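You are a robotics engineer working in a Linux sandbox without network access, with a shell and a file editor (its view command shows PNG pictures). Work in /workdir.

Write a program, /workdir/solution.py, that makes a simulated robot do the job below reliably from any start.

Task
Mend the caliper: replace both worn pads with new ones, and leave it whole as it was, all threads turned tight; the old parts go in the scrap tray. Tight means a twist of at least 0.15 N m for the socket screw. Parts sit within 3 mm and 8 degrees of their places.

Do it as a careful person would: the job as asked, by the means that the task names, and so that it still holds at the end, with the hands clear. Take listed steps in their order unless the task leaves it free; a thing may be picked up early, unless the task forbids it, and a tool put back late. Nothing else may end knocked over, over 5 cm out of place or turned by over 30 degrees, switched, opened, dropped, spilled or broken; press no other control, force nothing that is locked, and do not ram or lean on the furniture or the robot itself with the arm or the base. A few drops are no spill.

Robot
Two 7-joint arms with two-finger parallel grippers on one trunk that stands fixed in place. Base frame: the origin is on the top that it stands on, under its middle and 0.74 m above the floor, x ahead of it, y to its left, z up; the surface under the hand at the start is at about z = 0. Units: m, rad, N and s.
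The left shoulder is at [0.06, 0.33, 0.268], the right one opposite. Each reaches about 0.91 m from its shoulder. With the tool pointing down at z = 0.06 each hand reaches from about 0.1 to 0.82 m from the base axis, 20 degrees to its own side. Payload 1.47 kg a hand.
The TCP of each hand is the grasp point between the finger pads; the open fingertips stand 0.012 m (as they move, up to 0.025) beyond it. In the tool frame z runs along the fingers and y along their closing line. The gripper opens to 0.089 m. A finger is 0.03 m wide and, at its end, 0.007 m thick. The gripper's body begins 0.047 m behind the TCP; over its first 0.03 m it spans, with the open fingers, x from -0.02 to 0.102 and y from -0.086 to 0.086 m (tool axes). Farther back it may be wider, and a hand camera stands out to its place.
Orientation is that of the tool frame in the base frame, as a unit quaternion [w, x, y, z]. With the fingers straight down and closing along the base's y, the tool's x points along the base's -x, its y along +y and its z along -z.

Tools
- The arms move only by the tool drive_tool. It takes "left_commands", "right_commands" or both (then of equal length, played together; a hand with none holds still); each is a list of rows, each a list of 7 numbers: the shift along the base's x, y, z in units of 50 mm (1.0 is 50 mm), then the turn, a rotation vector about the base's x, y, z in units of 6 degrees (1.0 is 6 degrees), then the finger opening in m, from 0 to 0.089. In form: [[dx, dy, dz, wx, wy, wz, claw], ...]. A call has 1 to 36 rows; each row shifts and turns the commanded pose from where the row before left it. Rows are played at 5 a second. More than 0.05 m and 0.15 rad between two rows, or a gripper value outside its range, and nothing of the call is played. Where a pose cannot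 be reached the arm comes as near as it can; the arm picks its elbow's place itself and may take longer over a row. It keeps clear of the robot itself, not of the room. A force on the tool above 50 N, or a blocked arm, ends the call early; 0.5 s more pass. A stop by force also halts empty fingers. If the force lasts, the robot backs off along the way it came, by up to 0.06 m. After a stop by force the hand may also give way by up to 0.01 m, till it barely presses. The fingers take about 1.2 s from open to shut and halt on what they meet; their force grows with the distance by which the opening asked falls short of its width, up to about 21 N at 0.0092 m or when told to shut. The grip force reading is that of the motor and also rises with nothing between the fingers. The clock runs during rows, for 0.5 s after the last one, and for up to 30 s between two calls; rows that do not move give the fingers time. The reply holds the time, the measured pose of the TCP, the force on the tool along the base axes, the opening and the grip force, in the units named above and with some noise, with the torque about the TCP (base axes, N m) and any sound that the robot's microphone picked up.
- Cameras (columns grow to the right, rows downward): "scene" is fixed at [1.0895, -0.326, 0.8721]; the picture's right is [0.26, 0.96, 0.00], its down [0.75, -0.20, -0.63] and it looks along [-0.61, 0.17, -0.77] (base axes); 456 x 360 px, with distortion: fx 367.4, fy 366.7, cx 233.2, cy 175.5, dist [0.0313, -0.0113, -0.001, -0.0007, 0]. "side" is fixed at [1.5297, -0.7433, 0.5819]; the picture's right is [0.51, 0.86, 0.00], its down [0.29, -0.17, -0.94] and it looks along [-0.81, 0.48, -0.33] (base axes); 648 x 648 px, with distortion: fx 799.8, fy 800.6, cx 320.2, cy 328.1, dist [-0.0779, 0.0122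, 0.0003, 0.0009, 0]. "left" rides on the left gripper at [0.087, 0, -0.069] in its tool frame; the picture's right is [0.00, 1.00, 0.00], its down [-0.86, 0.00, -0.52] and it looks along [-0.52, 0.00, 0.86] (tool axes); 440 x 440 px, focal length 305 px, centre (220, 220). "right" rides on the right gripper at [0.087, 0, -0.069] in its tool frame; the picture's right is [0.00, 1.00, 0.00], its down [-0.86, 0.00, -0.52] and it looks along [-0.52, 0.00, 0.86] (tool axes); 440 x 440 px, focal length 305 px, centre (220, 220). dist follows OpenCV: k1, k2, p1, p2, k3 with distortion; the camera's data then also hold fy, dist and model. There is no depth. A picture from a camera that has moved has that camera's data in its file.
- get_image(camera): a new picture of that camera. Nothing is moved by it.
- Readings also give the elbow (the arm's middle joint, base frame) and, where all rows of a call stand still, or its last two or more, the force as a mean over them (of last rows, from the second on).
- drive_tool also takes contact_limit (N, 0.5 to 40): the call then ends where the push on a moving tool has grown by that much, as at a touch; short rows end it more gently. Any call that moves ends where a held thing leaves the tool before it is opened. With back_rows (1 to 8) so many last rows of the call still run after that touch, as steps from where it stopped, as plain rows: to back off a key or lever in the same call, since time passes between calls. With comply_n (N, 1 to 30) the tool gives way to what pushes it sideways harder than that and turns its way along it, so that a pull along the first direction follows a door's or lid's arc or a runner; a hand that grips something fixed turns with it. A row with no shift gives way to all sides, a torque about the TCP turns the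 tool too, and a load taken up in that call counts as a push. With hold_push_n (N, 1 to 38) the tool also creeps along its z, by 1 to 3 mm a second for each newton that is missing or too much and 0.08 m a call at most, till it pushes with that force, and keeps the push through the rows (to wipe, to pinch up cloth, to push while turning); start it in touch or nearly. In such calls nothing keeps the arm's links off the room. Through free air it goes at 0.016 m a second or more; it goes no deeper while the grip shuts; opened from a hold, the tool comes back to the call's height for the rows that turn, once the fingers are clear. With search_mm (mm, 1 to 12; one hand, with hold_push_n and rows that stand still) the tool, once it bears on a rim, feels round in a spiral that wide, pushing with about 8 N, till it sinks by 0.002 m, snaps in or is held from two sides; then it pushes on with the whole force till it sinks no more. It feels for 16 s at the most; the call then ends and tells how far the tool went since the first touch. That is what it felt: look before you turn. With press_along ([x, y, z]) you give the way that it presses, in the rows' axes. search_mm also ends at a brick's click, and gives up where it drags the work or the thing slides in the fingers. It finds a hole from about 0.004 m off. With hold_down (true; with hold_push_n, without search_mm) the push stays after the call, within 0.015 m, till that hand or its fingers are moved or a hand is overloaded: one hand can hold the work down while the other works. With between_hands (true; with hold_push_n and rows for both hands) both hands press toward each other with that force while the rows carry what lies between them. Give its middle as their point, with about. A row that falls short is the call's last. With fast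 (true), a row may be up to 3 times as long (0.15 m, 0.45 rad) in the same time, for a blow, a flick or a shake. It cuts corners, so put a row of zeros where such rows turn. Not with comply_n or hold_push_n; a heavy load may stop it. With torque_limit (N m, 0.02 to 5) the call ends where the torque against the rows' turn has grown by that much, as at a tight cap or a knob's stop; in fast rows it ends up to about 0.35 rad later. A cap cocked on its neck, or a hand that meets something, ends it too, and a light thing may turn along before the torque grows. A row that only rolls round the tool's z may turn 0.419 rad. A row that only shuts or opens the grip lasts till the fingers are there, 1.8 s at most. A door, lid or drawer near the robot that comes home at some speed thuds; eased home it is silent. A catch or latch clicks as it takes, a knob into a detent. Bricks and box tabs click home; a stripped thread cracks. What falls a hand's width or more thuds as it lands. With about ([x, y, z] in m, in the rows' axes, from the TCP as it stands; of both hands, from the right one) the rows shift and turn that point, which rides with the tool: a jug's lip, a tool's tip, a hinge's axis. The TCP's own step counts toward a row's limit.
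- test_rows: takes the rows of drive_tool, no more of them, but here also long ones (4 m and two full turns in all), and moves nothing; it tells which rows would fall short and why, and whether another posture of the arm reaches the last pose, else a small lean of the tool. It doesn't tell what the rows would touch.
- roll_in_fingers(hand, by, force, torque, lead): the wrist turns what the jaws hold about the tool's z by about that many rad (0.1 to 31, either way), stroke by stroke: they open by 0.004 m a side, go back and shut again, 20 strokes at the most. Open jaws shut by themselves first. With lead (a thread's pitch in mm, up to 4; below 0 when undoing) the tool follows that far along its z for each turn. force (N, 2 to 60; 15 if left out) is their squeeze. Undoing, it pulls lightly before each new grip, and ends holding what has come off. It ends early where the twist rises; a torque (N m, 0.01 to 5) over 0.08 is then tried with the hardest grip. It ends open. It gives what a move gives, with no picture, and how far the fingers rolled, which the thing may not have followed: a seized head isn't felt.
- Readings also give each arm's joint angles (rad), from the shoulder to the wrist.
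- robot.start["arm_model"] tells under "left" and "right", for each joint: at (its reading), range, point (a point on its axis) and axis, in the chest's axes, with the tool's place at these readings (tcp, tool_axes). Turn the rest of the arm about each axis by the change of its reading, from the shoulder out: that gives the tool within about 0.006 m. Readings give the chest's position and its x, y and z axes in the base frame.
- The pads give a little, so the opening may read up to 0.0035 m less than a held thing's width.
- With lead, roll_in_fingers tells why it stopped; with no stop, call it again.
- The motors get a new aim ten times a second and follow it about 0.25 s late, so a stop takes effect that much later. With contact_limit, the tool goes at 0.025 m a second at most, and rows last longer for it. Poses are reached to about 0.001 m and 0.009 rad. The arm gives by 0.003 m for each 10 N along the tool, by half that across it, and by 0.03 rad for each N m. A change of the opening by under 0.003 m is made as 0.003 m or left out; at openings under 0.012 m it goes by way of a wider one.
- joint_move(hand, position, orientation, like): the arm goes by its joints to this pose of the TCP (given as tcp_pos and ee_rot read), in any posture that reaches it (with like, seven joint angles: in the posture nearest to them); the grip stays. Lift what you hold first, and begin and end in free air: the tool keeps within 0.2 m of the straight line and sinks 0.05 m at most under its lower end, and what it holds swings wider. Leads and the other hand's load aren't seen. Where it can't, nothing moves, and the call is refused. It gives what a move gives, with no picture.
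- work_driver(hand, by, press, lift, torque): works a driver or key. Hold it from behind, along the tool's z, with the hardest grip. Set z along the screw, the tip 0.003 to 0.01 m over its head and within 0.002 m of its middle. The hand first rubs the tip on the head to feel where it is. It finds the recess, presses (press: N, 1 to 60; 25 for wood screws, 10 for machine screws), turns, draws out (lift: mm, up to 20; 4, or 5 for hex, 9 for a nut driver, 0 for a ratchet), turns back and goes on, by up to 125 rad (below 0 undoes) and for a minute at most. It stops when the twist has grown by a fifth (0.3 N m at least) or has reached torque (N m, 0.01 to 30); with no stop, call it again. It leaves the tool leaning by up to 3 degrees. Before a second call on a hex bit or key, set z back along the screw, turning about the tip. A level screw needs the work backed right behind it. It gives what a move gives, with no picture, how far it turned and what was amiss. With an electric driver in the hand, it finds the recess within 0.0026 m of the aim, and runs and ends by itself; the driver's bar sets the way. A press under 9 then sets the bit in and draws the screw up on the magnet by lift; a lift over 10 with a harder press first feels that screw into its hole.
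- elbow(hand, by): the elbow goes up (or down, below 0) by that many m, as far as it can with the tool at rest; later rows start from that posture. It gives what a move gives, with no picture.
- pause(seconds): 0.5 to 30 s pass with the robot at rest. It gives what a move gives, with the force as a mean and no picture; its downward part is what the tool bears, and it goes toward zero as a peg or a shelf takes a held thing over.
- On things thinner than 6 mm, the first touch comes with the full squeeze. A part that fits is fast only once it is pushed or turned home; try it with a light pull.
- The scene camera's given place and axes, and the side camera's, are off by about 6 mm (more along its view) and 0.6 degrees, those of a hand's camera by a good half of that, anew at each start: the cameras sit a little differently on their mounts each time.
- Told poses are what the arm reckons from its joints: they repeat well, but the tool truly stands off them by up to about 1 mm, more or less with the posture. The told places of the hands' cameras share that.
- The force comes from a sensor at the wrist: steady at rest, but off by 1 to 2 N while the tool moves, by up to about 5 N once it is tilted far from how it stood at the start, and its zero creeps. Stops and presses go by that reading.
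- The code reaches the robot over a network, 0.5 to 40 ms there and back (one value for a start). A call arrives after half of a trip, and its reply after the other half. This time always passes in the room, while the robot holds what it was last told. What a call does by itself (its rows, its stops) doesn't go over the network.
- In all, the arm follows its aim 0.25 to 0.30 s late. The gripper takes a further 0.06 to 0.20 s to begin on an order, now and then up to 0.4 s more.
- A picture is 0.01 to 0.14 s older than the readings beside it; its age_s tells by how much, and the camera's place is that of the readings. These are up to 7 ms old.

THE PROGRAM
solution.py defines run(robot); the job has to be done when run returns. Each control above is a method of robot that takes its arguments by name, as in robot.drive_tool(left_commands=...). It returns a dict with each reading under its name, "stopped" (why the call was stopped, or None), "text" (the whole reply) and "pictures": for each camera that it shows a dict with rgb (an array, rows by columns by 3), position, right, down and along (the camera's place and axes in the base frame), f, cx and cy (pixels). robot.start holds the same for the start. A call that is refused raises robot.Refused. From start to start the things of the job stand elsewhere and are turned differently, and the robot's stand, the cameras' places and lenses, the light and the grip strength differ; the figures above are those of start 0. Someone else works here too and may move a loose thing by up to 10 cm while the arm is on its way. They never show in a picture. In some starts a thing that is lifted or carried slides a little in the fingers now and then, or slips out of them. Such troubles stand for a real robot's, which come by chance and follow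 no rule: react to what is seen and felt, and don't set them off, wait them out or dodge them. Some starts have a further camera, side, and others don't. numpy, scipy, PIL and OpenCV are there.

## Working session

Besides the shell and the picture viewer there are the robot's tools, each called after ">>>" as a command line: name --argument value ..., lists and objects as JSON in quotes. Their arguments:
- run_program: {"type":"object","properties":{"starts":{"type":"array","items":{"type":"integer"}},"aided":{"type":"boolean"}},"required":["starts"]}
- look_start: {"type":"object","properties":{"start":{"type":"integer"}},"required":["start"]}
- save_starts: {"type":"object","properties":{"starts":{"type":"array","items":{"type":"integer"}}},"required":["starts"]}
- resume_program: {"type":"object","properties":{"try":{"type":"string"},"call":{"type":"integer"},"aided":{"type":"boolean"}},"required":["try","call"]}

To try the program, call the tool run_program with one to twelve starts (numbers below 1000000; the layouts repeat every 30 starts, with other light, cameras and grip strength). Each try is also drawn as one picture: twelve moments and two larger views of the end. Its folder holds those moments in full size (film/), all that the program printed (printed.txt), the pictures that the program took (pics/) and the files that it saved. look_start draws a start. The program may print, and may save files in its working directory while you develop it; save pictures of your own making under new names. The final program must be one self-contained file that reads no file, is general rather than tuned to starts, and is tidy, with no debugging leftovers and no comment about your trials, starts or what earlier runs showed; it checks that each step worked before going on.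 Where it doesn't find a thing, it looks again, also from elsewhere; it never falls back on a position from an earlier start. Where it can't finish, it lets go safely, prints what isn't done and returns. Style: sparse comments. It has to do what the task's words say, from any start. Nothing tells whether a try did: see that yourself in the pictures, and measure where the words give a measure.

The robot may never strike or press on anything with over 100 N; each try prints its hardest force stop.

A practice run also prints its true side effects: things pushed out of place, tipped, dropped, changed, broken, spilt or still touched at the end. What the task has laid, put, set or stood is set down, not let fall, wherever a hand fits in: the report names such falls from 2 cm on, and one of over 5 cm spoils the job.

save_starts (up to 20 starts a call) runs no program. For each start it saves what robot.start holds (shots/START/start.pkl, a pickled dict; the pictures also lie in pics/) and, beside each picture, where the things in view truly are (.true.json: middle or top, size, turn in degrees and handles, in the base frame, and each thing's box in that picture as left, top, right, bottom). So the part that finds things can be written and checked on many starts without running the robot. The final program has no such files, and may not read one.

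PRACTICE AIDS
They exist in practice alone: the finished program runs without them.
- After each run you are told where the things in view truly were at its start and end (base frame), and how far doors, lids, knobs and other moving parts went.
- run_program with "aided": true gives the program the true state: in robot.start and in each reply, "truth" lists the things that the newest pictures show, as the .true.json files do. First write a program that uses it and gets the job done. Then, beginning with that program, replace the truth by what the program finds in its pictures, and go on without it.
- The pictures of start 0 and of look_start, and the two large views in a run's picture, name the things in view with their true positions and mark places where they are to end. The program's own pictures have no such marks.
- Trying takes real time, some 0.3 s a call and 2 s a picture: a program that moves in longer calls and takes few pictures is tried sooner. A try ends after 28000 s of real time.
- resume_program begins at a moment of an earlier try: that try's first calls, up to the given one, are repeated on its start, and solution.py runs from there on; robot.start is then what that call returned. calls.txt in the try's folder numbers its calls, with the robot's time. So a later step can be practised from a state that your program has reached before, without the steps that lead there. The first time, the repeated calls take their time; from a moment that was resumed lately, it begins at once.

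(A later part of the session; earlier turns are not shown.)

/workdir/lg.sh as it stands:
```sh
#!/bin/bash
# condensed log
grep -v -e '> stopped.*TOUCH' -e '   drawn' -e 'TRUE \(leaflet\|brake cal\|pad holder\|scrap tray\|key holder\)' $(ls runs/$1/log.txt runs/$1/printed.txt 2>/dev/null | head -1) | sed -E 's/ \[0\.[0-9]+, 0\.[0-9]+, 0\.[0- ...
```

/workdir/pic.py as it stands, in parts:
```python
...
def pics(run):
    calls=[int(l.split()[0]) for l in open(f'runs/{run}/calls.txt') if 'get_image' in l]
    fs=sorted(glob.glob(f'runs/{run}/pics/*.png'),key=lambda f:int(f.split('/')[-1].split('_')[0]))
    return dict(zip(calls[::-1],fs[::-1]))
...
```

```bash
cd /workdir && cat src/70_screws.py src/80_job.py
```

```text
# ---------------------------------------------------------------- screws

PITCH, THREAD, SOCKET = 1.25 * MM, 7.3 * MM, 4.3 * MM
HEAD_TOP, BAR_TOP = 0.128, 0.1285
TIGHT = 0.35


class Fitter(Keeper):
    """Turns the screws with the key, stroke by stroke, and follows them by the depth of its tip."""

    def head(self, end):
        """The top of a screw's head when it is home."""
        return at(self.things['caliper'].pose, (0, end * 0.058, HEAD_TOP))

    def sweep(self, head, hold):
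        """The widest range of the key's yaw, in whole sixths of a turn, that the arm can follow over a head."""
        step, good = rad(5), []
        for yaw in np.arange(72) * step:
            postures = [self.arm.posture(flat(*head[:2], yaw, head[2] + h) @ inv(hold), roll=2.73) for h in (0, 0.03)]
            good.append(all(p is not None for p in postures) and self.room(postures[:1], 0.018) > 0.008)
        count, first = max((len(list(itertools.takewhile(bool, good[k:] + good[:k]))), k) for k in range(72))
        middle, half = (first + (count - 1) / 2) * step, np.clip((count - 1) // 12, 0, 5) * np.pi / 6
        return middle - half, middle + half

    def take_key(self):
        if self.held:
            return
        key, heads = self.things['key'], [self.head(end) for end in (-1, 1)]
        choice = []
        for grip in sorted(GRIPS[KEY], key=lambda grip: grip.cost):
            if all(grip.cost <= other.cost for other in choice) and self.reaches(key.pose @ grip.tool, grip) is not None:
                span = min(np.ptp(self.sweep(head, inv(grip.tool))) for head in heads)
                choice += [grip._replace(cost=grip.cost + max(4 - span, 0))] * int(span > 1)
        if not choice:
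            raise Trouble('the key cannot be worked on the screws')
        self.take(key, lambda: [(0, key.pose)], choice)

    def return_key(self, square=False):
        """Puts the key into its holder; if square, turned as it stood at first."""
        key, holder = self.things['key'], self.things['holder']
        for _ in range(4):
            if key.base is holder and not (square and abs(key.pose[:3, 0] @ holder.pose[:3, 0]) > 0.35):
                return
            if not self.held:
                self.take(key, lambda: self.homes(key)[holder])
            self.bring_home(key)
            if not key.base:
                break
        raise Trouble('the key is not back in its holder')

    def key_at(self, point, yaw):
        return flat(*point[:2], yaw, point[2]) @ inv(self.hold)

    def tip(self, tool):
        return at(tool, self.hold[:3, 3])

    def key_yaw(self, near):
        return near + wrap(yaw_of(self.arm.aim @ self.hold) - near)

    def arc(self, point, start, end, step=0.41):
        """Steps that turn the key on its tip; they may be long only as far as the hand just rolls."""
        tool = inv(self.hold)
        rolls = norm(tool[:2, 2]) < np.sin(rad(12.5))
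        step = min(step, max(0.14, rolls * 1.5 * MM / max(norm(tool[:2, 3]), MM)))
        count = max(int(np.ceil(abs(end - start) / step)), 1)
        return [(self.key_at(point, yaw), 0) for yaw in np.linspace(start, end, count + 1)[1:]]

    def press(self, steps, **options):
        """Plays steps while the key is pushed down."""
        arm = self.arm
        done = arm.play(steps, hold_push_n=5, press_along=[0, 0, -1], **options)
        arm.aim = raised(arm.aim, arm.pose[2, 3] - arm.aim[2, 3] - done * 1.5 * MM)
        self.check_hold()

    def hop(self, point, height):
        """Lifts the key's tip to height and takes it over to point."""
        arm = self.arm
        way = [arm.aim, raised(arm.aim, max(height - self.tip(arm.aim)[2], 0))]
        way += [self.key_at(np.r_[point[:2], z], self.key_yaw(0)) for z in (height, point[2])]
        arm.play([step for A, B in zip(way, way[1:]) for step in arm.leg(A, B) + [(B, 0)]])
        self.check_move()

    def feel(self, point, gap):
        """Touches down on a point from gap above it. Gives how much higher the tip came to rest."""
        arm = self.arm
        self.hop(point + Z * gap, HEAD_TOP + 0.017)
        arm.settle(arm.aim, self.hold[:3, 3], MM)
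        free = arm.force[2]
        for rows in (8, 5, 5):
            self.press([(arm.aim, 0)] * rows)
            trace('felt', self.tip(arm.pose)[2] - point[2], arm.force, free)
            if arm.force[2] > free + 1.7:
                break
        return self.tip(arm.pose)[2] - point[2]

    def feel_screw(self, end, bearing):
        """Feels the key's length on the bar and then the rim of a screw's head. Gives how far that stands out."""
        arm, caliper = self.arm, self.things['caliper']
        longer = self.feel(at(caliper.pose, (0, end * 0.026, BAR_TOP)), 0.005)
        self.hold = inv(arm.pose) @ raised(arm.pose @ self.hold, -longer)
        return self.feel(self.head(end) - turn(Z * bearing) @ caliper.pose[:3, 1] * end * 0.0047, THREAD + 0.006)

    def show_key(self, end, way):
        """Takes the key to where the caliper is in sight and the tip shows against the bench. False if it can't."""
        arm, caliper = self.arm, self.things['caliper']
        over_bar = at(caliper.pose, (0, end * 0.026, BAR_TOP + 0.03))
        inward = (self.things['leaflet'].pose - caliper.pose)[:3, 3] * [1, 1, 0]
        spots = at(caliper.pose, sorted(grid(X, Y, 0.12, 0.02), key=norm) + Z * (BAR_TOP + 0.022))
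        spots += inward / norm(inward) * 0.04
        marks = at(caliper.pose, CALIPER.edges[::8, :3])
        for yaw in np.linspace(*self.sweep(self.head(end), self.hold)[::way], 20):
            for spot in spots if arm.posture(self.key_at(over_bar, yaw), roll=2.75) is not None else ():
                T = self.key_at(spot, yaw)
                eye, rays = at(T, CAMERA_IN_TOOL[:3, 3]), at(inv(T @ CAMERA_IN_TOOL), marks)
                behind = eye + (spot - eye) * eye[2] / (eye - spot)[2] + grid(X, Y, 0.02, 0.02)
                bare = not hidden(eye, behind, placed(caliper.pose, CALIPER.boxes)).any()
                seen = (np.abs(rays[:, 0]) < 0.7 * rays[:, 2]) & (rays[:, 1] < 0.1 * rays[:, 2] + np.abs(rays[:, 0]))
                route = bare and seen.mean() > 0.5 and self.route(T, arm.opening)
                if route:
                    self.travel(T, route=route)
                    return True
        return False

    def ready_key(self, end, way):
        """Sights the key and the caliper, and gives the key's sweep. Grips the key anew if it has slid far."""
        for _ in range(8):
            self.take_key()
            if self.show_key(end, way):
                view = self.arm.view()
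                self.gauge(view)
                self.locate(self.things['caliper'], view)
                slide = gap_between(inv(self.grasp.tool), self.hold)
                first, last = self.sweep(self.head(end), self.hold)
                if -0.009 < slide[2] < 0.013 and abs(slide[4]) < 0.08 and first < last:
                    return first, last
            self.return_key()
        raise Trouble('the key does not stay put in the fingers')

    def draw_key(self, height):
        """Draws the key up till its tip is at height, working it loose if it binds."""
        arm = self.arm
        for wiggle in (0.05, -0.1, 0.1, -0.1, 0.1, 0):
            free = arm.move(raised(arm.aim, max(height - self.tip(arm.aim)[2], 0)), 0.004, contact_limit=10)
            self.check_hold()
            if free and self.tip(arm.pose)[2] > height - 1.5 * MM:
                return
            trace('BINDS', free, arm.force, arm.moment, self.tip(arm.pose)[2] - height)
            arm.aim = raised(arm.aim, arm.pose[2, 3] - arm.aim[2, 3])
            if not free:
                arm.play(self.arc(self.tip(arm.aim) - Z * MM, self.key_yaw(0), self.key_yaw(0) + wiggle) * 2)
        raise Trouble('the key is stuck in a screw')

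    def stroke(self, head, rise, start, end, step, **options):
        """Sets the key into a head that stands at rise and turns it. Gives the rise that its tip then tells."""
        arm = self.arm
        over = head + Z * (rise + 0.0035)
        self.draw_key(max(over[2], self.tip(arm.pose)[2] + 0.003))
        trace('  drawn', (self.tip(arm.pose) - head) * 1000, arm.force)
        back = self.arc(self.tip(arm.aim), self.key_yaw((start + end) / 2), start)
        arm.play(back + arm.leg(back[-1][0], self.key_at(over, start)))
        self.check_move()
        arm.settle(arm.aim, self.hold[:3, 3], 0.7 * MM)
        trace('  poised', (self.tip(arm.pose) - over) * 1000, arm.force, arm.moment)
        self.press([(arm.aim, 0)] * 3 + self.arc(over, start, end, step), **options)
        trace('stroke', (self.tip(arm.pose) - head) * 1000 + [0, 0, 4.3], arm.force, arm.moment, arm.joints[[2, 6]], arm.stopped)
        return self.tip(arm.pose)[2] - head[2] + SOCKET

    def ease(self, way):
        """Turns the key back against the way it was turned, till it no longer twists the screw."""
        arm = self.arm
        for _ in range(8):
            if -way * arm.moment[2] > 0.08:
                arm.play(self.arc(self.tip(arm.aim), self.key_yaw(0), self.key_yaw(0) - way * 0.04) * 2)
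                trace('eased', arm.moment)

    def tighten(self, head, end):
        """Goes on turning a seated screw in small steps. True once the twist is well over what is asked."""
        arm = self.arm
        yaw, twist = self.key_yaw(end + 2.6), 0
        while twist < TIGHT and yaw > end - 0.1:
            steps = self.arc(np.r_[head[:2], self.tip(arm.aim)[2]], yaw, yaw - 0.1, 0.05)
            self.press(steps + steps[-1:] * 2)
            twist, yaw = arm.moment[2], yaw - 0.1
            trace('tighten', twist, self.tip(arm.pose)[2] - head[2] + SOCKET)
        self.ease(-1)
        return twist >= TIGHT

    def run_out(self, head, rise, first, last):
        """Undoes a screw till it rises no more or catches at the end of its thread. False if the key misses."""
        gain = (last - first) / (2 * np.pi) * PITCH
        left, risen = THREAD - rise + PITCH, 0
        while left > 0 or risen > 0.75 * gain or rise < THREAD - 0.002:
            if min(left - PITCH, THREAD - rise) > gain + MM:
                told = self.stroke(head, rise, first, last, 0.41)
            else:
                told = self.stroke(head, rise, first, last, 0.15, torque_limit=0.15)
                if self.arm.stopped:
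                    self.ease(1)
                    return told > THREAD - 0.002
            if not -0.0028 < told - rise < gain + 0.0024 or left < -3 * PITCH:
                return False
            told = np.clip(told, rise, min(rise + gain + 0.5 * MM, THREAD))
            left, risen, rise = left - gain, told - rise, told
        return True

    def run_in(self, head, rise, first, last):
        """Does a screw up till it is tight, or till the key misses or the screw won't go on. True if tight."""
        gain, idle = (first - last) / (2 * np.pi) * PITCH, 0
        while idle < 2 * PITCH:
            near = rise - idle < gain + 0.6 * MM
            told = self.stroke(head, rise, first, last, 0.14 if near else 0.41, torque_limit=0.15)
            if not -0.002 - gain < told - rise < 0.0027:
                break
            idle, rise = (0, told) if told < rise - 0.3 * MM else (idle + gain, rise)
            if self.arm.stopped and (rise - idle > 0.002 or self.tighten(head, last)):
                return rise - idle <= 0.002
        return False

    def work_screw(self, end, undo):
        """Turns a screw out till it is free of its thread, or in till it is tight."""
        way, run = (1, self.run_out) if undo else (-1, self.run_in)
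        done, best, fumbles = False, -np.inf, 0
        while fumbles < len(FUMBLES) - 1:
            first, last = self.ready_key(end, -way if done else way)[::way]
            rise = self.feel_screw(end, 0.5 * fumbles)
            if not -0.002 < rise < THREAD + 0.003:
                fumbles += 3
                continue
            best, fumbles = (way * rise, 0) if way * rise > best + 0.5 * MM else (best, fumbles + 1)
            if done and (rise > THREAD + (-0.8 if fumbles else 0.3) * MM if undo else rise < 0.9 * MM):
                return self.draw_key(HEAD_TOP + 0.025)
            done = run(self.head(end) + FUMBLES[fumbles] * 1.3, rise, first, last)
            self.draw_key(HEAD_TOP + 0.023)
            if fumbles % 4 == 3 and not done:
                self.return_key()
        self.draw_key(HEAD_TOP + 0.025)
        raise Unturned('a screw could not be turned ' + ('out' if undo else 'tight'))

# ---------------------------------------------------------------- the job

class Job(Fitter):
    def prepare(self):
        self.things, self.near = {}, []
        self.find_caliper()
        self.find_leaflet()
        self.calibrate()
        caliper = self.things['caliper']
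        self.add('bar', BAR, BAR_SEAT, caliper)
        _, holder, rack = (self.find(name) for name in ('tray', 'holder', 'rack'))
        rack.shape, holder.shape = RACK, HOLDER
        self.add('key', KEY, KEY_IN_HOLDER, holder)
        for k in (0, 1):
            self.add(f'new pad {k + 1}', NEW_PAD, PADS_IN_RACK[k], rack)
            self.add(f'worn pad {k + 1}', WORN_PAD, PAD_SEATS[k], caliper)
            self.add(f'spring {k + 1}', SPRING, SPRING_SEATS[k], caliper)

    def set_aside(self, name):
        part = self.things[name]
        if part.base or part.pose[2, 3] > 0.01:
            self.put(None, self.take(part, lambda: self.free_places(part)), 0.02, 0.008)

    def take_off_bar(self):
        try:
            self.set_aside('bar')
        except Stuck:
            for end in (-1, 1):
                self.work_screw(end, True)
            raise

    def scrap(self, name):
        pad, tray = self.things[name], self.things['tray']
        if pad.base is not tray:
            choice = [grip for grip in PAD_GRIPS if grip.width > 0.02]
            place = self.take(pad, lambda: self.tray_places((56, 46, 36, 20)), choice)
            self.put(tray, inv(tray.pose) @ place, 0.045, 0.03)
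        elif pad.fell:
            pad.fell = False
            self.take(pad, lambda: self.homes(pad)[tray], self.pinches(pad))
            self.restore(pad)
        view = self.look(tray.pose[:3, 3], 0.33)
        if view:
            moved, others = self.locate(tray, view), self.boxes(pad)
            _, T = search(WORN_PAD, yawed(pad.pose, (-8, 0, 8)), [view], 0.018, others)
            pad.pose, share = refine(WORN_PAD, T, [view], STANDING, others)
            trace('in tray', share)
            if moved or share < 0.3:
                self.lose(pad, 'may have missed the tray')

    def fit(self, name, seats, entry, slack=3.5 * MM):
        """Puts a part into one of the seats, which are given in the caliper's frame."""
        part, caliper = self.things[name], self.things['caliper']
        for tries_left in range(3, -1, -1):
            if part.base is caliper:
                misses = [gap_between(caliper.pose @ seat, part.pose) for seat in seats]
                trace('fitted', name, min(misses, key=norm))
                if any(norm(miss[:3]) < 2.6 * MM and norm(miss[3:]) < rad(6) for miss in misses):
                    return
            if tries_left:
                place = self.take(part, lambda: [(0, caliper.pose @ seat) for seat in seats])
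                seat = min(seats, key=lambda seat: norm(gap_between(caliper.pose @ seat, place)))
                self.put(caliper, seat, entry, slack)
        raise Trouble(f'the {name} does not sit right')

    def fit_pad(self, k):
        pad = self.things[f'new pad {k + 1}']
        self.fit(pad.name, self.pad_seats(pad, self.things['caliper'], NEW_PAD_SEATS), 0.054)

    def fit_spring(self, k):
        caliper = self.things['caliper']
        pad = min((inv(caliper.pose) @ t.pose for t in self.things.values() if t.shape is NEW_PAD),
                  key=lambda T: norm(T[:3, 3] - SPRING_SEATS[k][:3, 3]))
        x, y, _ = at(pad, Z * 0.06)
        seat = SPRING_SEATS[k].copy()
        seat[:2, 3] = x, (y + seat[1, 3]) / 2
        self.fit(f'spring {k + 1}', [seat, seat @ spin(Z * np.pi)], 0.022)

    def fit_screw(self, k):
        """Looks for a screw in its hole in the bar, and puts it there if it is not."""
        name, caliper = f'screw {k + 1}', self.things['caliper']
        if name not in self.things:
            self.add(name, SCREW, SCREW_SEATS[k], caliper)
        screw = self.things[name]
        view = screw.base and self.look(screw.pose[:3, 3], 0.2)
        if view:
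            screw.pose, share = sight(SCREW, screw.pose, view, spread_of(4, 4, 1, 1, 1, 1), self.boxes(screw))
            trace('screw', share, gap_between(caliper.pose @ SCREW_SEATS[k], screw.pose))
            if share < 0.4:
                self.lose(screw, 'is not in the bar')
        self.fit(name, yawed(SCREW_SEATS[k], np.arange(0, 360, 10)), 0.02)

    def do_up(self, k):
        try:
            self.work_screw(2 * k - 1, False)
        except Unturned:
            self.return_key()
            self.fit_screw(k)
            raise

    def steps(self):
        both = (0, 1)
        return ([(f'undo screw {k + 1}', partial(self.work_screw, 2 * k - 1, True)) for k in both]
                + [('put the key down', self.return_key), ('take off the bar', self.take_off_bar)]
                + [(f'take off spring {k + 1}', partial(self.set_aside, f'spring {k + 1}')) for k in both]
                + [(f'scrap worn pad {k + 1}', partial(self.scrap, f'worn pad {k + 1}')) for k in both]
                + [(f'fit new pad {k + 1}', partial(self.fit_pad, k)) for k in both]
                + [(f'fit spring {k + 1}', partial(self.fit_spring, k)) for k in both]
                + [('fit the bar', partial(self.fit, 'bar', [BAR_SEAT, BAR_SEAT @ spin(Z * np.pi)], 0.02, 0.005))]
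                + [(f'tighten screw {k + 1}', partial(self.do_up, k)) for k in both]
                + [('put the key back', partial(self.return_key, True))])

    def attempt(self, step):
        """Does a step. Where it fails, puts things in order and tries again."""
        troubles = []
        while True:
            try:
                if troubles and 'key' in self.things:
                    self.recover()
                return step()
            except (Trouble, self.robot.Refused) as trouble:
                troubles.append(str(trouble))
                trace('TROUBLE', trouble)
                if len(troubles) > 11 or troubles.count(troubles[-1]) > 4:
                    raise

    def withdraw(self):
        """Sets down what the hand still holds and takes the hand up, clear of the work."""
        arm = self.arm
        with suppress(Trouble, self.robot.Refused):
            if self.held:
                self.rise(0.2, 0.01)
                self.bring_home(self.held)
        if self.held:
            arm.move(raised(arm.aim, -arm.aim[2, 3]), 0.01, contact_limit=5)
            arm.grip(self.grasp.claw)
        arm.move(raised(arm.aim, max(0.24 - arm.aim[2, 3], 0)), 0.02)


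def run(robot):
    job = Job(robot)
    steps = [('find the things', job.prepare)] + job.steps()
    undone = [name for name, _ in steps]
    for name, step in steps:
        try:
            job.attempt(step)
            undone.remove(name)
        except (Trouble, robot.Refused) as trouble:
            print(f'Could not {name}: {trouble}.')
            if not job.leave_strays():
                break
    print(f'Not done: {", ".join(undone)}.' if undone else 'Both pads are replaced and both screws are tight.')
    job.withdraw()
```

```bash
cd /workdir && cat src/60_handling.py
```

```text
# ---------------------------------------------------------------- picking and placing

Grip = namedtuple('Grip', 'tool point width claw cost')
HOVER, NEAR = 0.09, 0.032
IN_PLACE = spread_of(1.5, 1.5, 0.4, 0.1, 0.1, 0.7)
FUMBLES = np.array([(0, 0, 0), (0, 0, 0), (1, 0, 0), (-1, 0, 0), (0, 1, 0), (0, -1, 0),
                    (1, 1, 0), (-1, -1, 0), (1, -1, 0), (-1, 1, 0)]) * 1.2 * MM


def grips(height, closing, width, depth, leans, cost=0.0):
    """Grips round a point on a part's z, closing along its 'x' or 'y', leaning about the closing line."""
    found = []
    for flip, lean in itertools.product((0, np.pi), sorted({s * rad(a) for a in leans for s in (-1, 1)})):
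        tip = (depth - 4 * abs(np.sin(lean))) * MM
        tool = (flat(0, 0, flip + (closing == 'x') * np.pi / 2, height * MM) @ DOWN @ spin(Y * lean)
                @ pose((0.0108 * np.sin(lean), 0, tip - tip_at(width * MM))))
        found.append(Grip(tool, Z * height * MM, width * MM, (width + 9) * MM, cost + abs(lean) + 2 * lean ** 2))
    return found


PAD_GRIPS = grips(61, 'x', 30, 6.5, (0, 10, 20, 30, 45)) + grips(62, 'y', 5, 6.5, (0, 8, 15, 23, 32, 42), 0.6)
GRIPS = {
    BAR: grips(13, 'x', 24, 8, (0, 10, 20)),
    SPRING: grips(11, 'x', 35, 7, (0, 10, 20, 45)) + grips(12, 'y', 10.5, 6.5, (0, 10), 0.6),
    WORN_PAD: PAD_GRIPS,
    NEW_PAD: PAD_GRIPS,
    # leaning one way, the handle hides the shaft from the camera
    KEY: [grip._replace(cost=grip.cost + (grip.tool[2, 0] > 0.1)) for grip in grips(85, 'y', 18, 21, (0, 10, 20))],
    SCREW: grips(4, 'x', 13, 3, (0, 10, 20)) + grips(4, 'y', 13, 3, (0, 10, 20)),
}


def over(T, height):
    """The tool pose T drawn back upward, square to its closing line."""
    way = Z - T[:3, 1] * T[2, 1]
    return pose(way / norm(way) * height) @ T


def toppled(T, height):
    """The pose in which a pad that leans on its lower edge comes to lie."""
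    hinge = np.cross(Z, T[:3, 2])
    return pose(np.r_[T[:2, 3], height], turn(hinge / (norm(hinge) + 1e-9) * np.arcsin(T[2, 2])) @ T[:3, :3])


def grip_balls(grip):
    return np.vstack([hand_balls(grip.claw), hand_balls(grip.width + MM)])


def from_above(tools, grip):
    """For which of the tool poses the hand points downward and is clear of the bench."""
    balls, ups = grip_balls(grip), np.asarray(tools)[..., 2, :]
    return (ups[..., 2] < -0.4) & ((ups[..., :3] @ balls[:, :3].T - balls[:, 3]).min(-1) > -ups[..., 3])


class Handler(Bench):
    """Takes parts and sets them down, looking before each touch."""

    def locate(self, thing, view):
        """Finds a thing again in a fresh picture, and looks further if it has been moved. True if it had been."""
        before = thing.pose
        if thing.name == 'caliper':
            T, share = sight(thing.shape, before, view, IN_PLACE, self.boxes(thing))
            trace('locate caliper', share, gap_between(before, T))
            if share > 0.4:
                self.shift(thing, T)
            return False
        carried = [t for t in self.things.values() if t.base is thing and t.shape is not WORN_PAD]
        shape, others = thing.shape, self.boxes(thing, *carried)
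        for part in carried:
            shape = shape.joined(part.shape, inv(before) @ part.pose)
        T, share = sight(shape, before, view, STANDING, others)
        trace('locate', thing.name, share, gap_between(before, T))
        views = [view]
        while share < 0.55:
            turns = np.arange(-40, 41, 8) if len(views) < 4 else np.arange(0, 360, 8)
            _, T = search(shape, yawed(before, turns), views[-2:], 0.125, others)
            T, share = refine(shape, T, views[-1:], STANDING, others)
            trace('searched', thing.name, share, gap_between(before, T))
            if share < 0.55:
                self.rise(0.2)
                view = self.look(before[:3, 3], 0.33, views) if len(views) < 4 else None
                if view is None and thing.shape in GRIPS:
                    self.lose(thing, 'is not where it was')
                if view is None:
                    raise Trouble(f'the {thing.name} is not to be found')
                views.append(view)
                shape = thing.shape if len(views) > 2 else shape
        for twin in self.things.values():
            if twin is not thing and twin.shape is thing.shape and norm((twin.pose - T)[:3, 3]) < 0.01:
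                twin.pose = before
        self.shift(thing, T)
        moved = gap_between(before, T)
        return norm(moved[:3]) > 0.025 or norm(moved[3:]) > 0.2

    def reaches(self, T, grip):
        """How awkward it is to come down to the tool pose T with this grip; None if that can't be done."""
        low = self.arm.posture(T) if from_above(T, grip) else None
        high = None if low is None else self.arm.posture(over(T, HOVER), low)
        if high is None:
            return None
        hands = np.vstack([balls_at(over(T, h), grip_balls(grip)) for h in (0, 0.008, 0.02, 0.045, HOVER)])
        if self.gap(hands, np.vstack([self.arm.link_balls(joints)[1] for joints in (low, high)])) < 0:
            return None
        both = np.array([low, high])
        strains = [0.95 - both[:, 3].min(), 2 * (both[:, 3].max() - 2.75), np.abs(both[:, 4]).max() - 1,
                   -0.6 - both[:, 5].min(), -1.5 * (T[2, 0] + 0.2)]
        return 0.05 * low[6] ** 2 + np.maximum(strains, 0).sum()

    def plan(self, part, places, choice):
        """The best grip that suits the part where it is and at one of the places (cost, pose), with that place."""
        start, best, patience = part.pose, (np.inf, None, None), 200
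        poses, pairs = np.reshape([T for _, T in places], (-1, 4, 4)), []
        for grip in choice:
            effort = 0 if part is self.held else self.reaches(start @ grip.tool, grip)
            if effort is not None:
                pairs += [(grip.cost + effort + cost + 0.5 * max(T[2] @ grip.tool[:, 2] - grip.tool[2, 2], 0), grip, T)
                          for cost, T in itertools.compress(places, from_above(poses @ grip.tool, grip))]
        for cost, grip, T in sorted(pairs, key=lambda pair: pair[0]):
            patience -= best[1] is not None
            if cost >= best[0] or not patience:
                break
            part.pose = T
            effort = self.reaches(T @ grip.tool, grip)
            if effort is not None and cost + effort < best[0]:
                best = cost + effort, grip, T
        part.pose = start
        return best[1:]

    def inspect(self, part, view):
        """Finds a part in a fresh picture. True if it is not where it was thought to be."""
        if part.base is None:
            return self.locate(part, view)
        if self.locate(part.root(), view):
            return True
        T, share = sight(part.shape, part.pose, view, spread_of(1.2, 1.2, 0.5, 1, 0.5, 1), self.boxes(part))
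        trace('inspect', part.name, share, gap_between(part.pose, T))
        if share < 0.3:
            self.lose(part, 'is not in its place')
        if share > 0.45:
            part.pose = T
        return False

    def take(self, part, places, choice=None):
        """Picks a part up with a grip that suits one of the places, and gives that place."""
        arm, choice, tugs = self.arm, GRIPS[part.shape] if choice is None else choice, 0
        for _ in range(6):
            grip, place = self.plan(part, places(), choice)
            if grip is None:
                raise Trouble(f'no grip suits the {part.name}')
            trace('take', part.name, grip.width, np.round(grip.tool[:3, 2], 2), place[:3, 3])
            self.travel(over(part.pose @ grip.tool, HOVER), grip.claw)
            for height in (HOVER,) if part.root().name == 'caliper' else (HOVER, NEAR):
                T = part.pose @ grip.tool
                if height < HOVER:
                    self.approach(over(T, height), over(T, HOVER), grip.claw)
                if self.inspect(part, arm.view()):
                    break
            else:
                if not self.pinch(part.pose @ grip.tool, grip):
                    choice = [other._replace(cost=other.cost + 0.6 * (other is grip)) for other in choice]
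                elif self.lift(part, grip):
                    return place
                elif (tugs := tugs + 1) == 3:
                    raise Stuck(f'the {part.name} does not come free')
            self.rise(T[2, 3] + HOVER)
        self.lose(part, 'could not be gripped')

    def pinch(self, T, grip):
        """Comes down to the tool pose T and shuts the fingers. True if they then stand at the grip's width."""
        arm = self.arm
        self.approach(over(T, NEAR), over(T, HOVER), grip.claw)
        arm.settle(over(T, NEAR), Z * 0.02, 0.6 * MM)
        there = arm.move(T, 0.004, contact_limit=7)
        if not there and norm(gap_between(arm.pose, T)[:3]) < 1.8 * MM:
            there = arm.move(over(arm.pose, MM))
        if there and arm.grip(0) and -0.004 < arm.opening - grip.width < 0.002:
            return True
        trace('missed', arm.stopped, arm.opening, gap_between(arm.pose, T), arm.force)
        arm.grip(grip.claw)
        arm.move(over(T, NEAR))
        return False

    def lift(self, part, grip):
        """Draws a gripped part up gently. If something holds it back, lets go of it again and gives False."""
        arm = self.arm
        seen = inv(arm.pose) @ part.pose
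        slide = gap_between(inv(grip.tool), seen)
        self.held, self.hold, self.grasp = part, nudged(inv(grip.tool), slide * [1, 0, 1, 0, 1, 0]), grip
        trace('gripped', arm.opening, slide, arm.force)
        if part.shape is KEY and 0.85 < part.pose[2, 2] < 0.997:
            key = arm.aim @ self.hold
            arm.move(nudged(key, np.r_[Z * MM, np.cross(key[:3, 2], Z)]) @ inv(self.hold), 0.003, contact_limit=8)
        start = arm.aim
        if not arm.move(raised(start, 0.028), 0.004, contact_limit=12):
            trace('lift stopped', arm.stopped, arm.force)
            self.check_hold()
            arm.move(start, 0.004, contact_limit=12)
            self.release(part.base)
            return False
        part.base = None
        arm.move(raised(start, HOVER if part.shape in (WORN_PAD, NEW_PAD) else 0.052), 0.021)
        self.check_move()
        return True

    def gauge(self, view):
        """Looks whether the part has slid in the fingers, and if so how it lies now. True if it has swung far."""
        arm, part, point = self.arm, self.held, self.grasp.point
        T = arm.pose @ self.hold
        across = arm.pose[:3, 1]
        along = np.cross(across, Z) / norm(np.cross(across, Z))
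        axes = pose(at(T, point), np.c_[along, across, np.cross(along, across)])
        fitted, share = refine(part.shape, T, [view], spread_of(0.4, 0.3, 1.5, 0.4, 1, 0.4), axes=axes)
        to_beat = share + 0.08
        slides = np.vstack([grid(along, Z, 0.0075, 0.75 * MM) + (across * y - Z * z) * MM
                            for y in (0, -0.6, 0.6) for z in (3, 18)[:1 + (part.shape is KEY)]])
        for swing, colours in itertools.product(sorted({*range(-7, 8), *range(-80, 81, 4)}, key=abs), (True, False)):
            if share > (0.78 if abs(swing) < 16 else 0.72):
                break
            start = axes @ spin(Y * rad(swing)) @ inv(axes) @ T
            _, slid = scan(part.shape, [start], slides, [view], blur=0.5 * MM, colours=colours)
            slid, better = refine(part.shape, slid, [view], spread_of(1.5, 0.5, 1.5, 0.7, 2, 0.7), axes=axes)
            if better > to_beat + abs(swing) / 1000:
                trace('gauge wide', swing, share, better, gap_between(T, slid))
                fitted, share, to_beat = slid, better, better + 0.03
        swung = norm(gap_between(T, fitted)[3:]) > 0.09
        change = gap_between(inv(axes) @ T, inv(axes) @ fitted)
        trace('gauge', part.name, share, change, arm.opening)
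        doubt = spread_of(1.5, 1.5, 1.5, 1.5, 1.2, 1.5) * (0.6 if part.shape is KEY else 1)
        if share > 0.4 and (np.abs(change) > doubt).any():
            trace('SLID')
            self.hold = inv(arm.pose) @ fitted
        return share > 0.4 and swung

    def tool_for(self, target):
        """The tool pose that brings the held part to target, if the arm has room there."""
        T = target @ inv(self.hold)
        joints = self.arm.posture(T, roll=2.9)
        if joints is None or self.room([joints], self.arm.opening) < -0.002:
            raise Trouble(f'there is no room to set the {self.held.name} down as it is held')
        return T

    def lower(self, target, entry):
        """Brings the held part down to target by feel, from entry above it. Gives how far short it stopped."""
        arm = self.arm
        T = self.tool_for(target)
        self.approach(raised(T, entry), raised(T, entry + 0.012))
        arm.settle(raised(T, entry), self.hold[:3, 3], 0.45 * MM)
        if self.held.shape is BAR and target[2, 3] > 0.1:
            # the loose screws tug at the bar as they find their holes, so it passes that height briskly
            arm.move(raised(T, 0.0035))
        marks = [(entry - 0.012, 0.0015), (0.006, 0.004), (-0.004, 0.001)] if entry > 0.025 else [(-0.004, 0.001)]
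        steps, last = [], arm.aim
        for height, step in marks:
            steps += arm.leg(last, raised(T, height), step)
            last = raised(T, height)
        arm.play(steps, contact_limit=5)
        self.check_hold()
        short = (arm.pose @ self.hold)[2, 3] - target[2, 3]
        trace('lowered', self.held.name, short, arm.stopped, arm.force, gap_between(target, arm.pose @ self.hold))
        return short

    def release(self, base):
        arm, part = self.arm, self.held
        part.pose, part.base, part.fell, self.held = arm.pose @ self.hold, base, False, None
        if base and base.shape is TRAY:
            part.pose = toppled(part.pose, 0.009)
        arm.grip(self.grasp.claw)
        arm.play(arm.leg(arm.aim, over(arm.aim, 0.02), 0.01) + arm.leg(over(arm.aim, 0.02), over(arm.aim, HOVER)))
        self.check_move()
        if base and base.shape is CALIPER:
            self.inspect(part, arm.view())

    def put(self, base, place, entry, slack):
        """Sets the held part down at a place in base's frame, or on the bench if there is no base."""
        arm, part = self.arm, self.held
        part.seats[1:] = [(base, place)] if base else part.seats[1:]
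        for attempt, offset in enumerate(FUMBLES * (2 if part.shape is KEY else 1)):
            for _ in range(3):
                self.travel(raised(self.tool_for(base.pose @ place if base else place), entry + 0.012))
                view = arm.view()
                swung = self.gauge(view)
                if base and base.shape is TRAY:
                    place, swung = pose(place[:3, 3], (inv(base.pose) @ arm.pose @ self.hold)[:3, :3]), False
                if not swung and not (base and self.locate(base, view)):
                    break
            target = (base.pose @ place if base else place) @ pose(offset)
            short = self.lower(target, entry)
            if short < slack and (not base or part.shape is BAR):
                self.hold = inv(arm.pose) @ raised(arm.pose @ self.hold, -short)
            if short < slack and (part.shape is not KEY or not base or attempt > 2 or not self.locate(base, arm.view())):
                return self.release(base)
            self.rise((target @ inv(self.hold))[2, 3] + entry + 0.012, 0.01)
        raise Trouble(f'the {part.name} does not go into its place')
```

```bash
cd /workdir && ls runs/071_start224/pics | awk -F_ '$1>=170 && $1<=225' | grep png | tr '\n' ' '; cat pic.py; grep -n "TRUE key\|TRUE.*key" runs/071_start224/log.txt | head
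```

```text
209_right.png 211_right.png 217_right.png 224_right.png import sys,glob
def pics(run):
    calls=[int(l.split()[0]) for l in open(f'runs/{run}/calls.txt') if 'get_image' in l]
    fs=sorted(glob.glob(f'runs/{run}/pics/*.png'),key=lambda f:int(f.split('/')[-1].split('_')[0]))
    return dict(zip(calls[::-1],fs[::-1]))
if __name__=='__main__':
    from mont import mont
    P=pics(sys.argv[1]); mont([P[int(c)] for c in sys.argv[4:]],'v/a.png',int(sys.argv[2]),float(sys.argv[3]))
```

```bash
cd /workdir && grep get_image runs/071_start224/calls.txt | awk '$1>=170 && $1<=225 {print $1}' | tr '\n' ' '; python3 pic.py 071_start224 4 1 173 175 181 187 192 197 200 203 206 209 219 223
```

```text
173 175 181 187 192 200 203 206 209 213 215 217 219 221 223 225 Traceback (most recent call last):
  File "/workdir/pic.py", line 8, in <module>
    P=pics(sys.argv[1]); mont([P[int(c)] for c in sys.argv[4:]],'v/a.png',int(sys.argv[2]),float(sys.argv[3]))
                               ~^^^^^^^^
KeyError: 197
```

View /workdir/v/a.png

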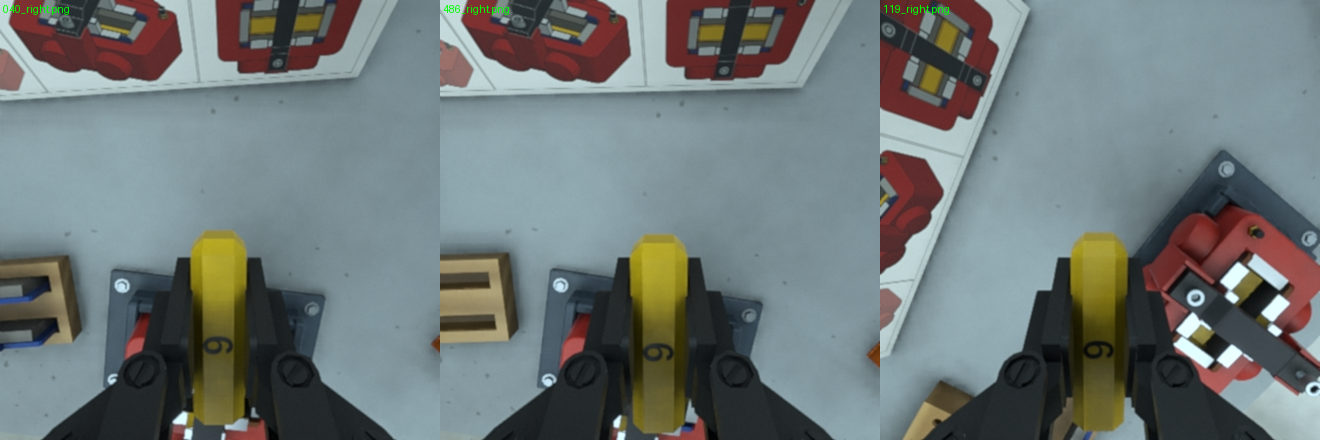

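```bash
cd /workdir && python3 - <<'E'
from pic import pics
P=pics('071_start224'); print(sorted(P)[:60]); print(len(P))
E
python3 pic.py 071_start224 4 1 173 175 181 187 192 200 203 206 209 213 219 223
```

```text
[5, 6, 7, 9, 11, 13, 15, 17, 19, 21, 24, 26, 34, 173, 175, 181, 187, 192, 200, 203, 206, 209, 213, 215, 217, 219, 221, 223, 225, 227, 229, 231, 233, 235, 237, 239, 241, 243, 245, 247, 249, 251, 253, 255, 257, 259, 261, 263, 265, 267, 269, 271, 273, 275, 277, 279, 281, 283, 285, 287]
263
```

View /workdir/v/a.png

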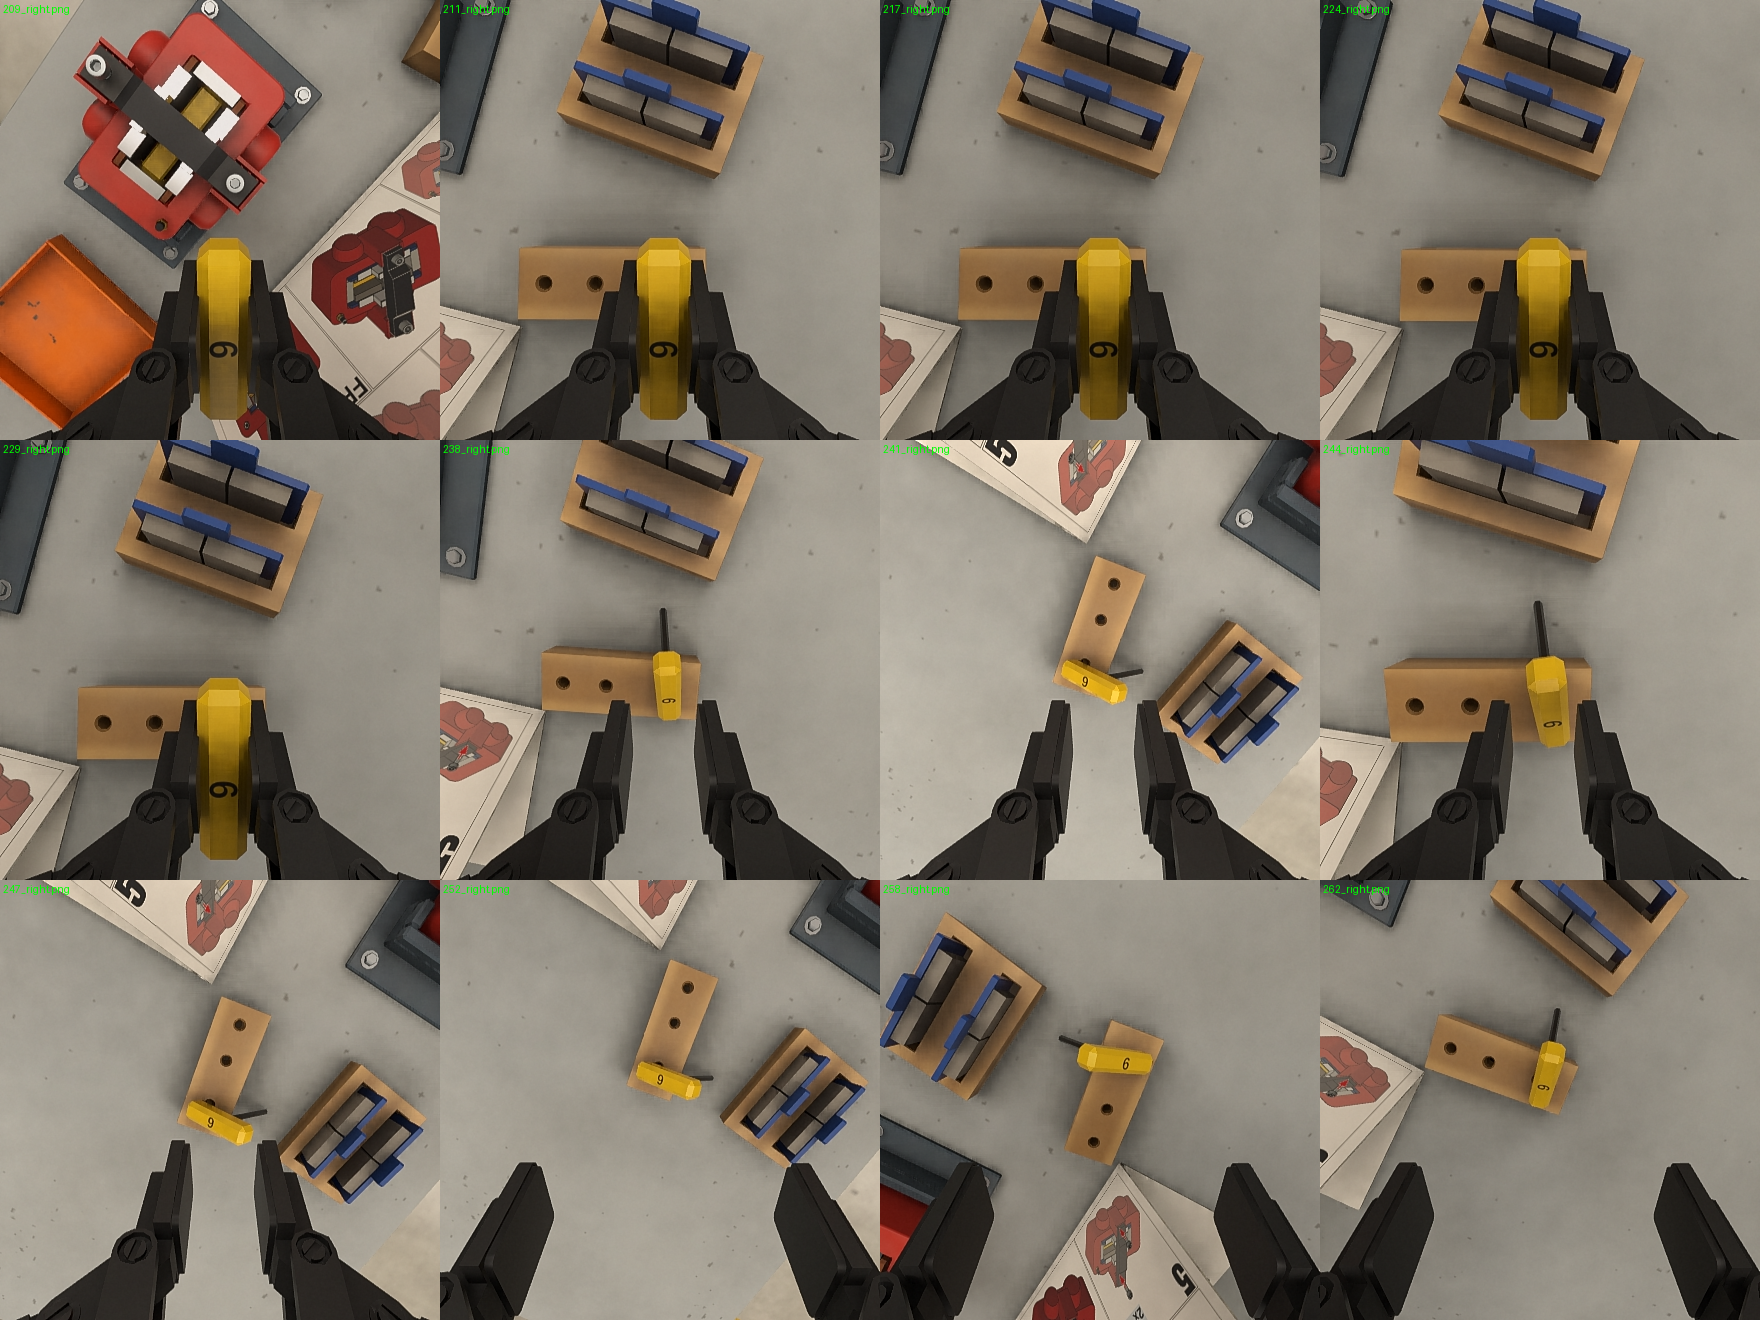

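```bash
cd /workdir && ./lg.sh 071_start224 220 | grep -v travel | awk '{ if ($1 ~ /^\[[0-9]+$/) { n=substr($1,2)+0 } if (n>=21 && n<=50) print }' | head -40;  python3 pic.py 071_start224 3 1.4 34 173 175; cat t41.py
```

```text
[21 30s] find rack 1 0.6403 [ 0.7229 -0.4732 0. ] [0.6, 0.94] [ 0.7256 -0.4678] 83.3034
[21 30s] STATE 0
[21 30s] caliper [ 0.6999 -0.1992 -0. ] 90.1464
[21 30s] leaflet [ 0.418 -0.1947 0. ] 90.0
[21 30s] bar [ 0.6999 -0.1992 0.109 ] 90.1464
[21 30s] tray [ 0.6732 0.0712 -0.0004] 173.4812
[21 30s] holder [ 0.5735 -0.4711 -0.0003] 104.0683
[21 30s] rack [ 0.7256 -0.4678 -0.0007] 83.3034
[21 30s] key [ 0.582 -0.5051 0.0057] -165.9316
[21 30s] new pad 1 [ 0.7563 -0.4714 0.0052] 83.3034
[21 30s] worn pad 1 [ 0.7242 -0.1991 0.038 ] 90.1464
[21 30s] spring 1 [ 0.724 -0.1992 0.09 ] 90.1464
[21 30s] new pad 2 [ 0.7073 -0.4657 0.0051] 83.3034
[21 30s] worn pad 2 [ 0.6756 -0.1993 0.038 ] -89.8536
[21 30s] spring 2 [ 0.6758 -0.1993 0.09 ] 90.1464
[21 30s] ===== 0 undo screw 1
[21 30s] take key 0.018 [-0.34 0. -0.94] [ 0.582 -0.5051 0.0057]
[24 38s] locate holder 0.8714 [-0.2 0.2 0.1 -0.4 -0.8 0.2]
[24 38s] inspect key 0.84 [ 0.2 0. 0.3 0.3 -1.8 -0.3]
[26 40s] locate holder 0.8163 [-0.1 -0.3 0.4 -0.9 0.4 -0.6]
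[26 40s] inspect key 0.8261 [-0.3 0.8 0.3 8.1 4.4 0.5]
[27 40s] settle [-0.8874 -0.0493 -0.1041]
[30 45s] gripped 0.0179 [ 0.3 0.5 0.3 0.4 -1.5 0.5] [0.15 0.1 0.05]
[34 52s] gauge key 0.7931 [-0.4 -0.1 0.1 2.5 11. 2.1] 0.0179
[34 52s] locate caliper 0.9138 [-0.4 0.2 -0.1 -0. 0.7 -0. ]
[36 57s] felt 0.0006 [-1.03 -0.01 3.17] -0.4
[38 61s] felt 0.0005 [-0.63 0.09 2.36] -0.5
[39 62s] BINDS True [ 0. 0.3 -0.8] [-0.05 -0.01 -0.01] -0.0019
[41 64s] poised [-0.5199 0.1613 0.0036] [ 0.2 0.1 -0.7] [-0.02 0.01 -0.01]
[42 68s] stroke [ 0.3525 -0.7135 0.3267] [ 0.4 -0.4 4.7] [-0.07 0.05 0.02] [ 0.621 -1.018] None
[43 70s] BINDS True [ 0.8 0. -0.5] [0. 0.1 0.04] -0.0022
[45 74s] settle [ 0.9432 0.074 -0.1049]
[46 75s] poised [ 0.5688 -0.0321 -0.1918] [ 0.2 0.3 -0.6] [-0.06 0.02 -0.02]
[47 79s] stroke [0.9689 0.2215 0.2244] [-0.6 0. 4.8] [-0.02 0.16 0.01] [ 0.592 -1.03 ] None
[48 80s] BINDS True [ 0.3 0.1 -0.4] [-0.01 0.05 0.02] -0.0028
[50 85s] settle [-0.079 0.9215 -0.2009]
from t30 import *
import t30,time
t30.trace=print
def offline(run,n):
    st=pickle.load(open(f'runs/{run}/state_{n:03d}.pkl','rb'))
    job=object.__new__(Job); job.things={}; job.held=None
    for n,s,T,b in st['things']: job.add(n,globals()[s],T)
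    for n,s,T,b in st['things']: job.things[n].base=b and job.things[b]
    for t in job.things.values(): t.seats=[(job.things[b],T) for b,T in st['seats'][t.name]]
    return job
if __name__=='__main__':
    shape=FIRST_LOOKS['rack'][0]; v,_=getview('051_start164',22,0.089)
    print(sight(shape,flat(0.7196,-0.4673,rad(82.98)),v,STANDING,[])[1])
    job=offline('051_start173',99); key=job.things['key']; key.lost=True; key.base=None
    views=[getview('051_start173',c,0.089)[0] for c in (266,268,271)]
    for dz in (0.003,-0.02):
        key.pose=flat(*job.head(1)[:2],rad(100),HEAD_TOP+dz); t=time.time()
        f=job.spot(key,key.pose[:3,3]*[1,1,0],0.15,views); print(f[:2],at(f[2],KEY.middle),f[2][:3,2],time.time()-t)
    ims=[overlay(v,KEY,f[2],(0,0,440,440),1) for v in views]
    Image.fromarray(np.hstack(ims)).save('v/a.png')
```

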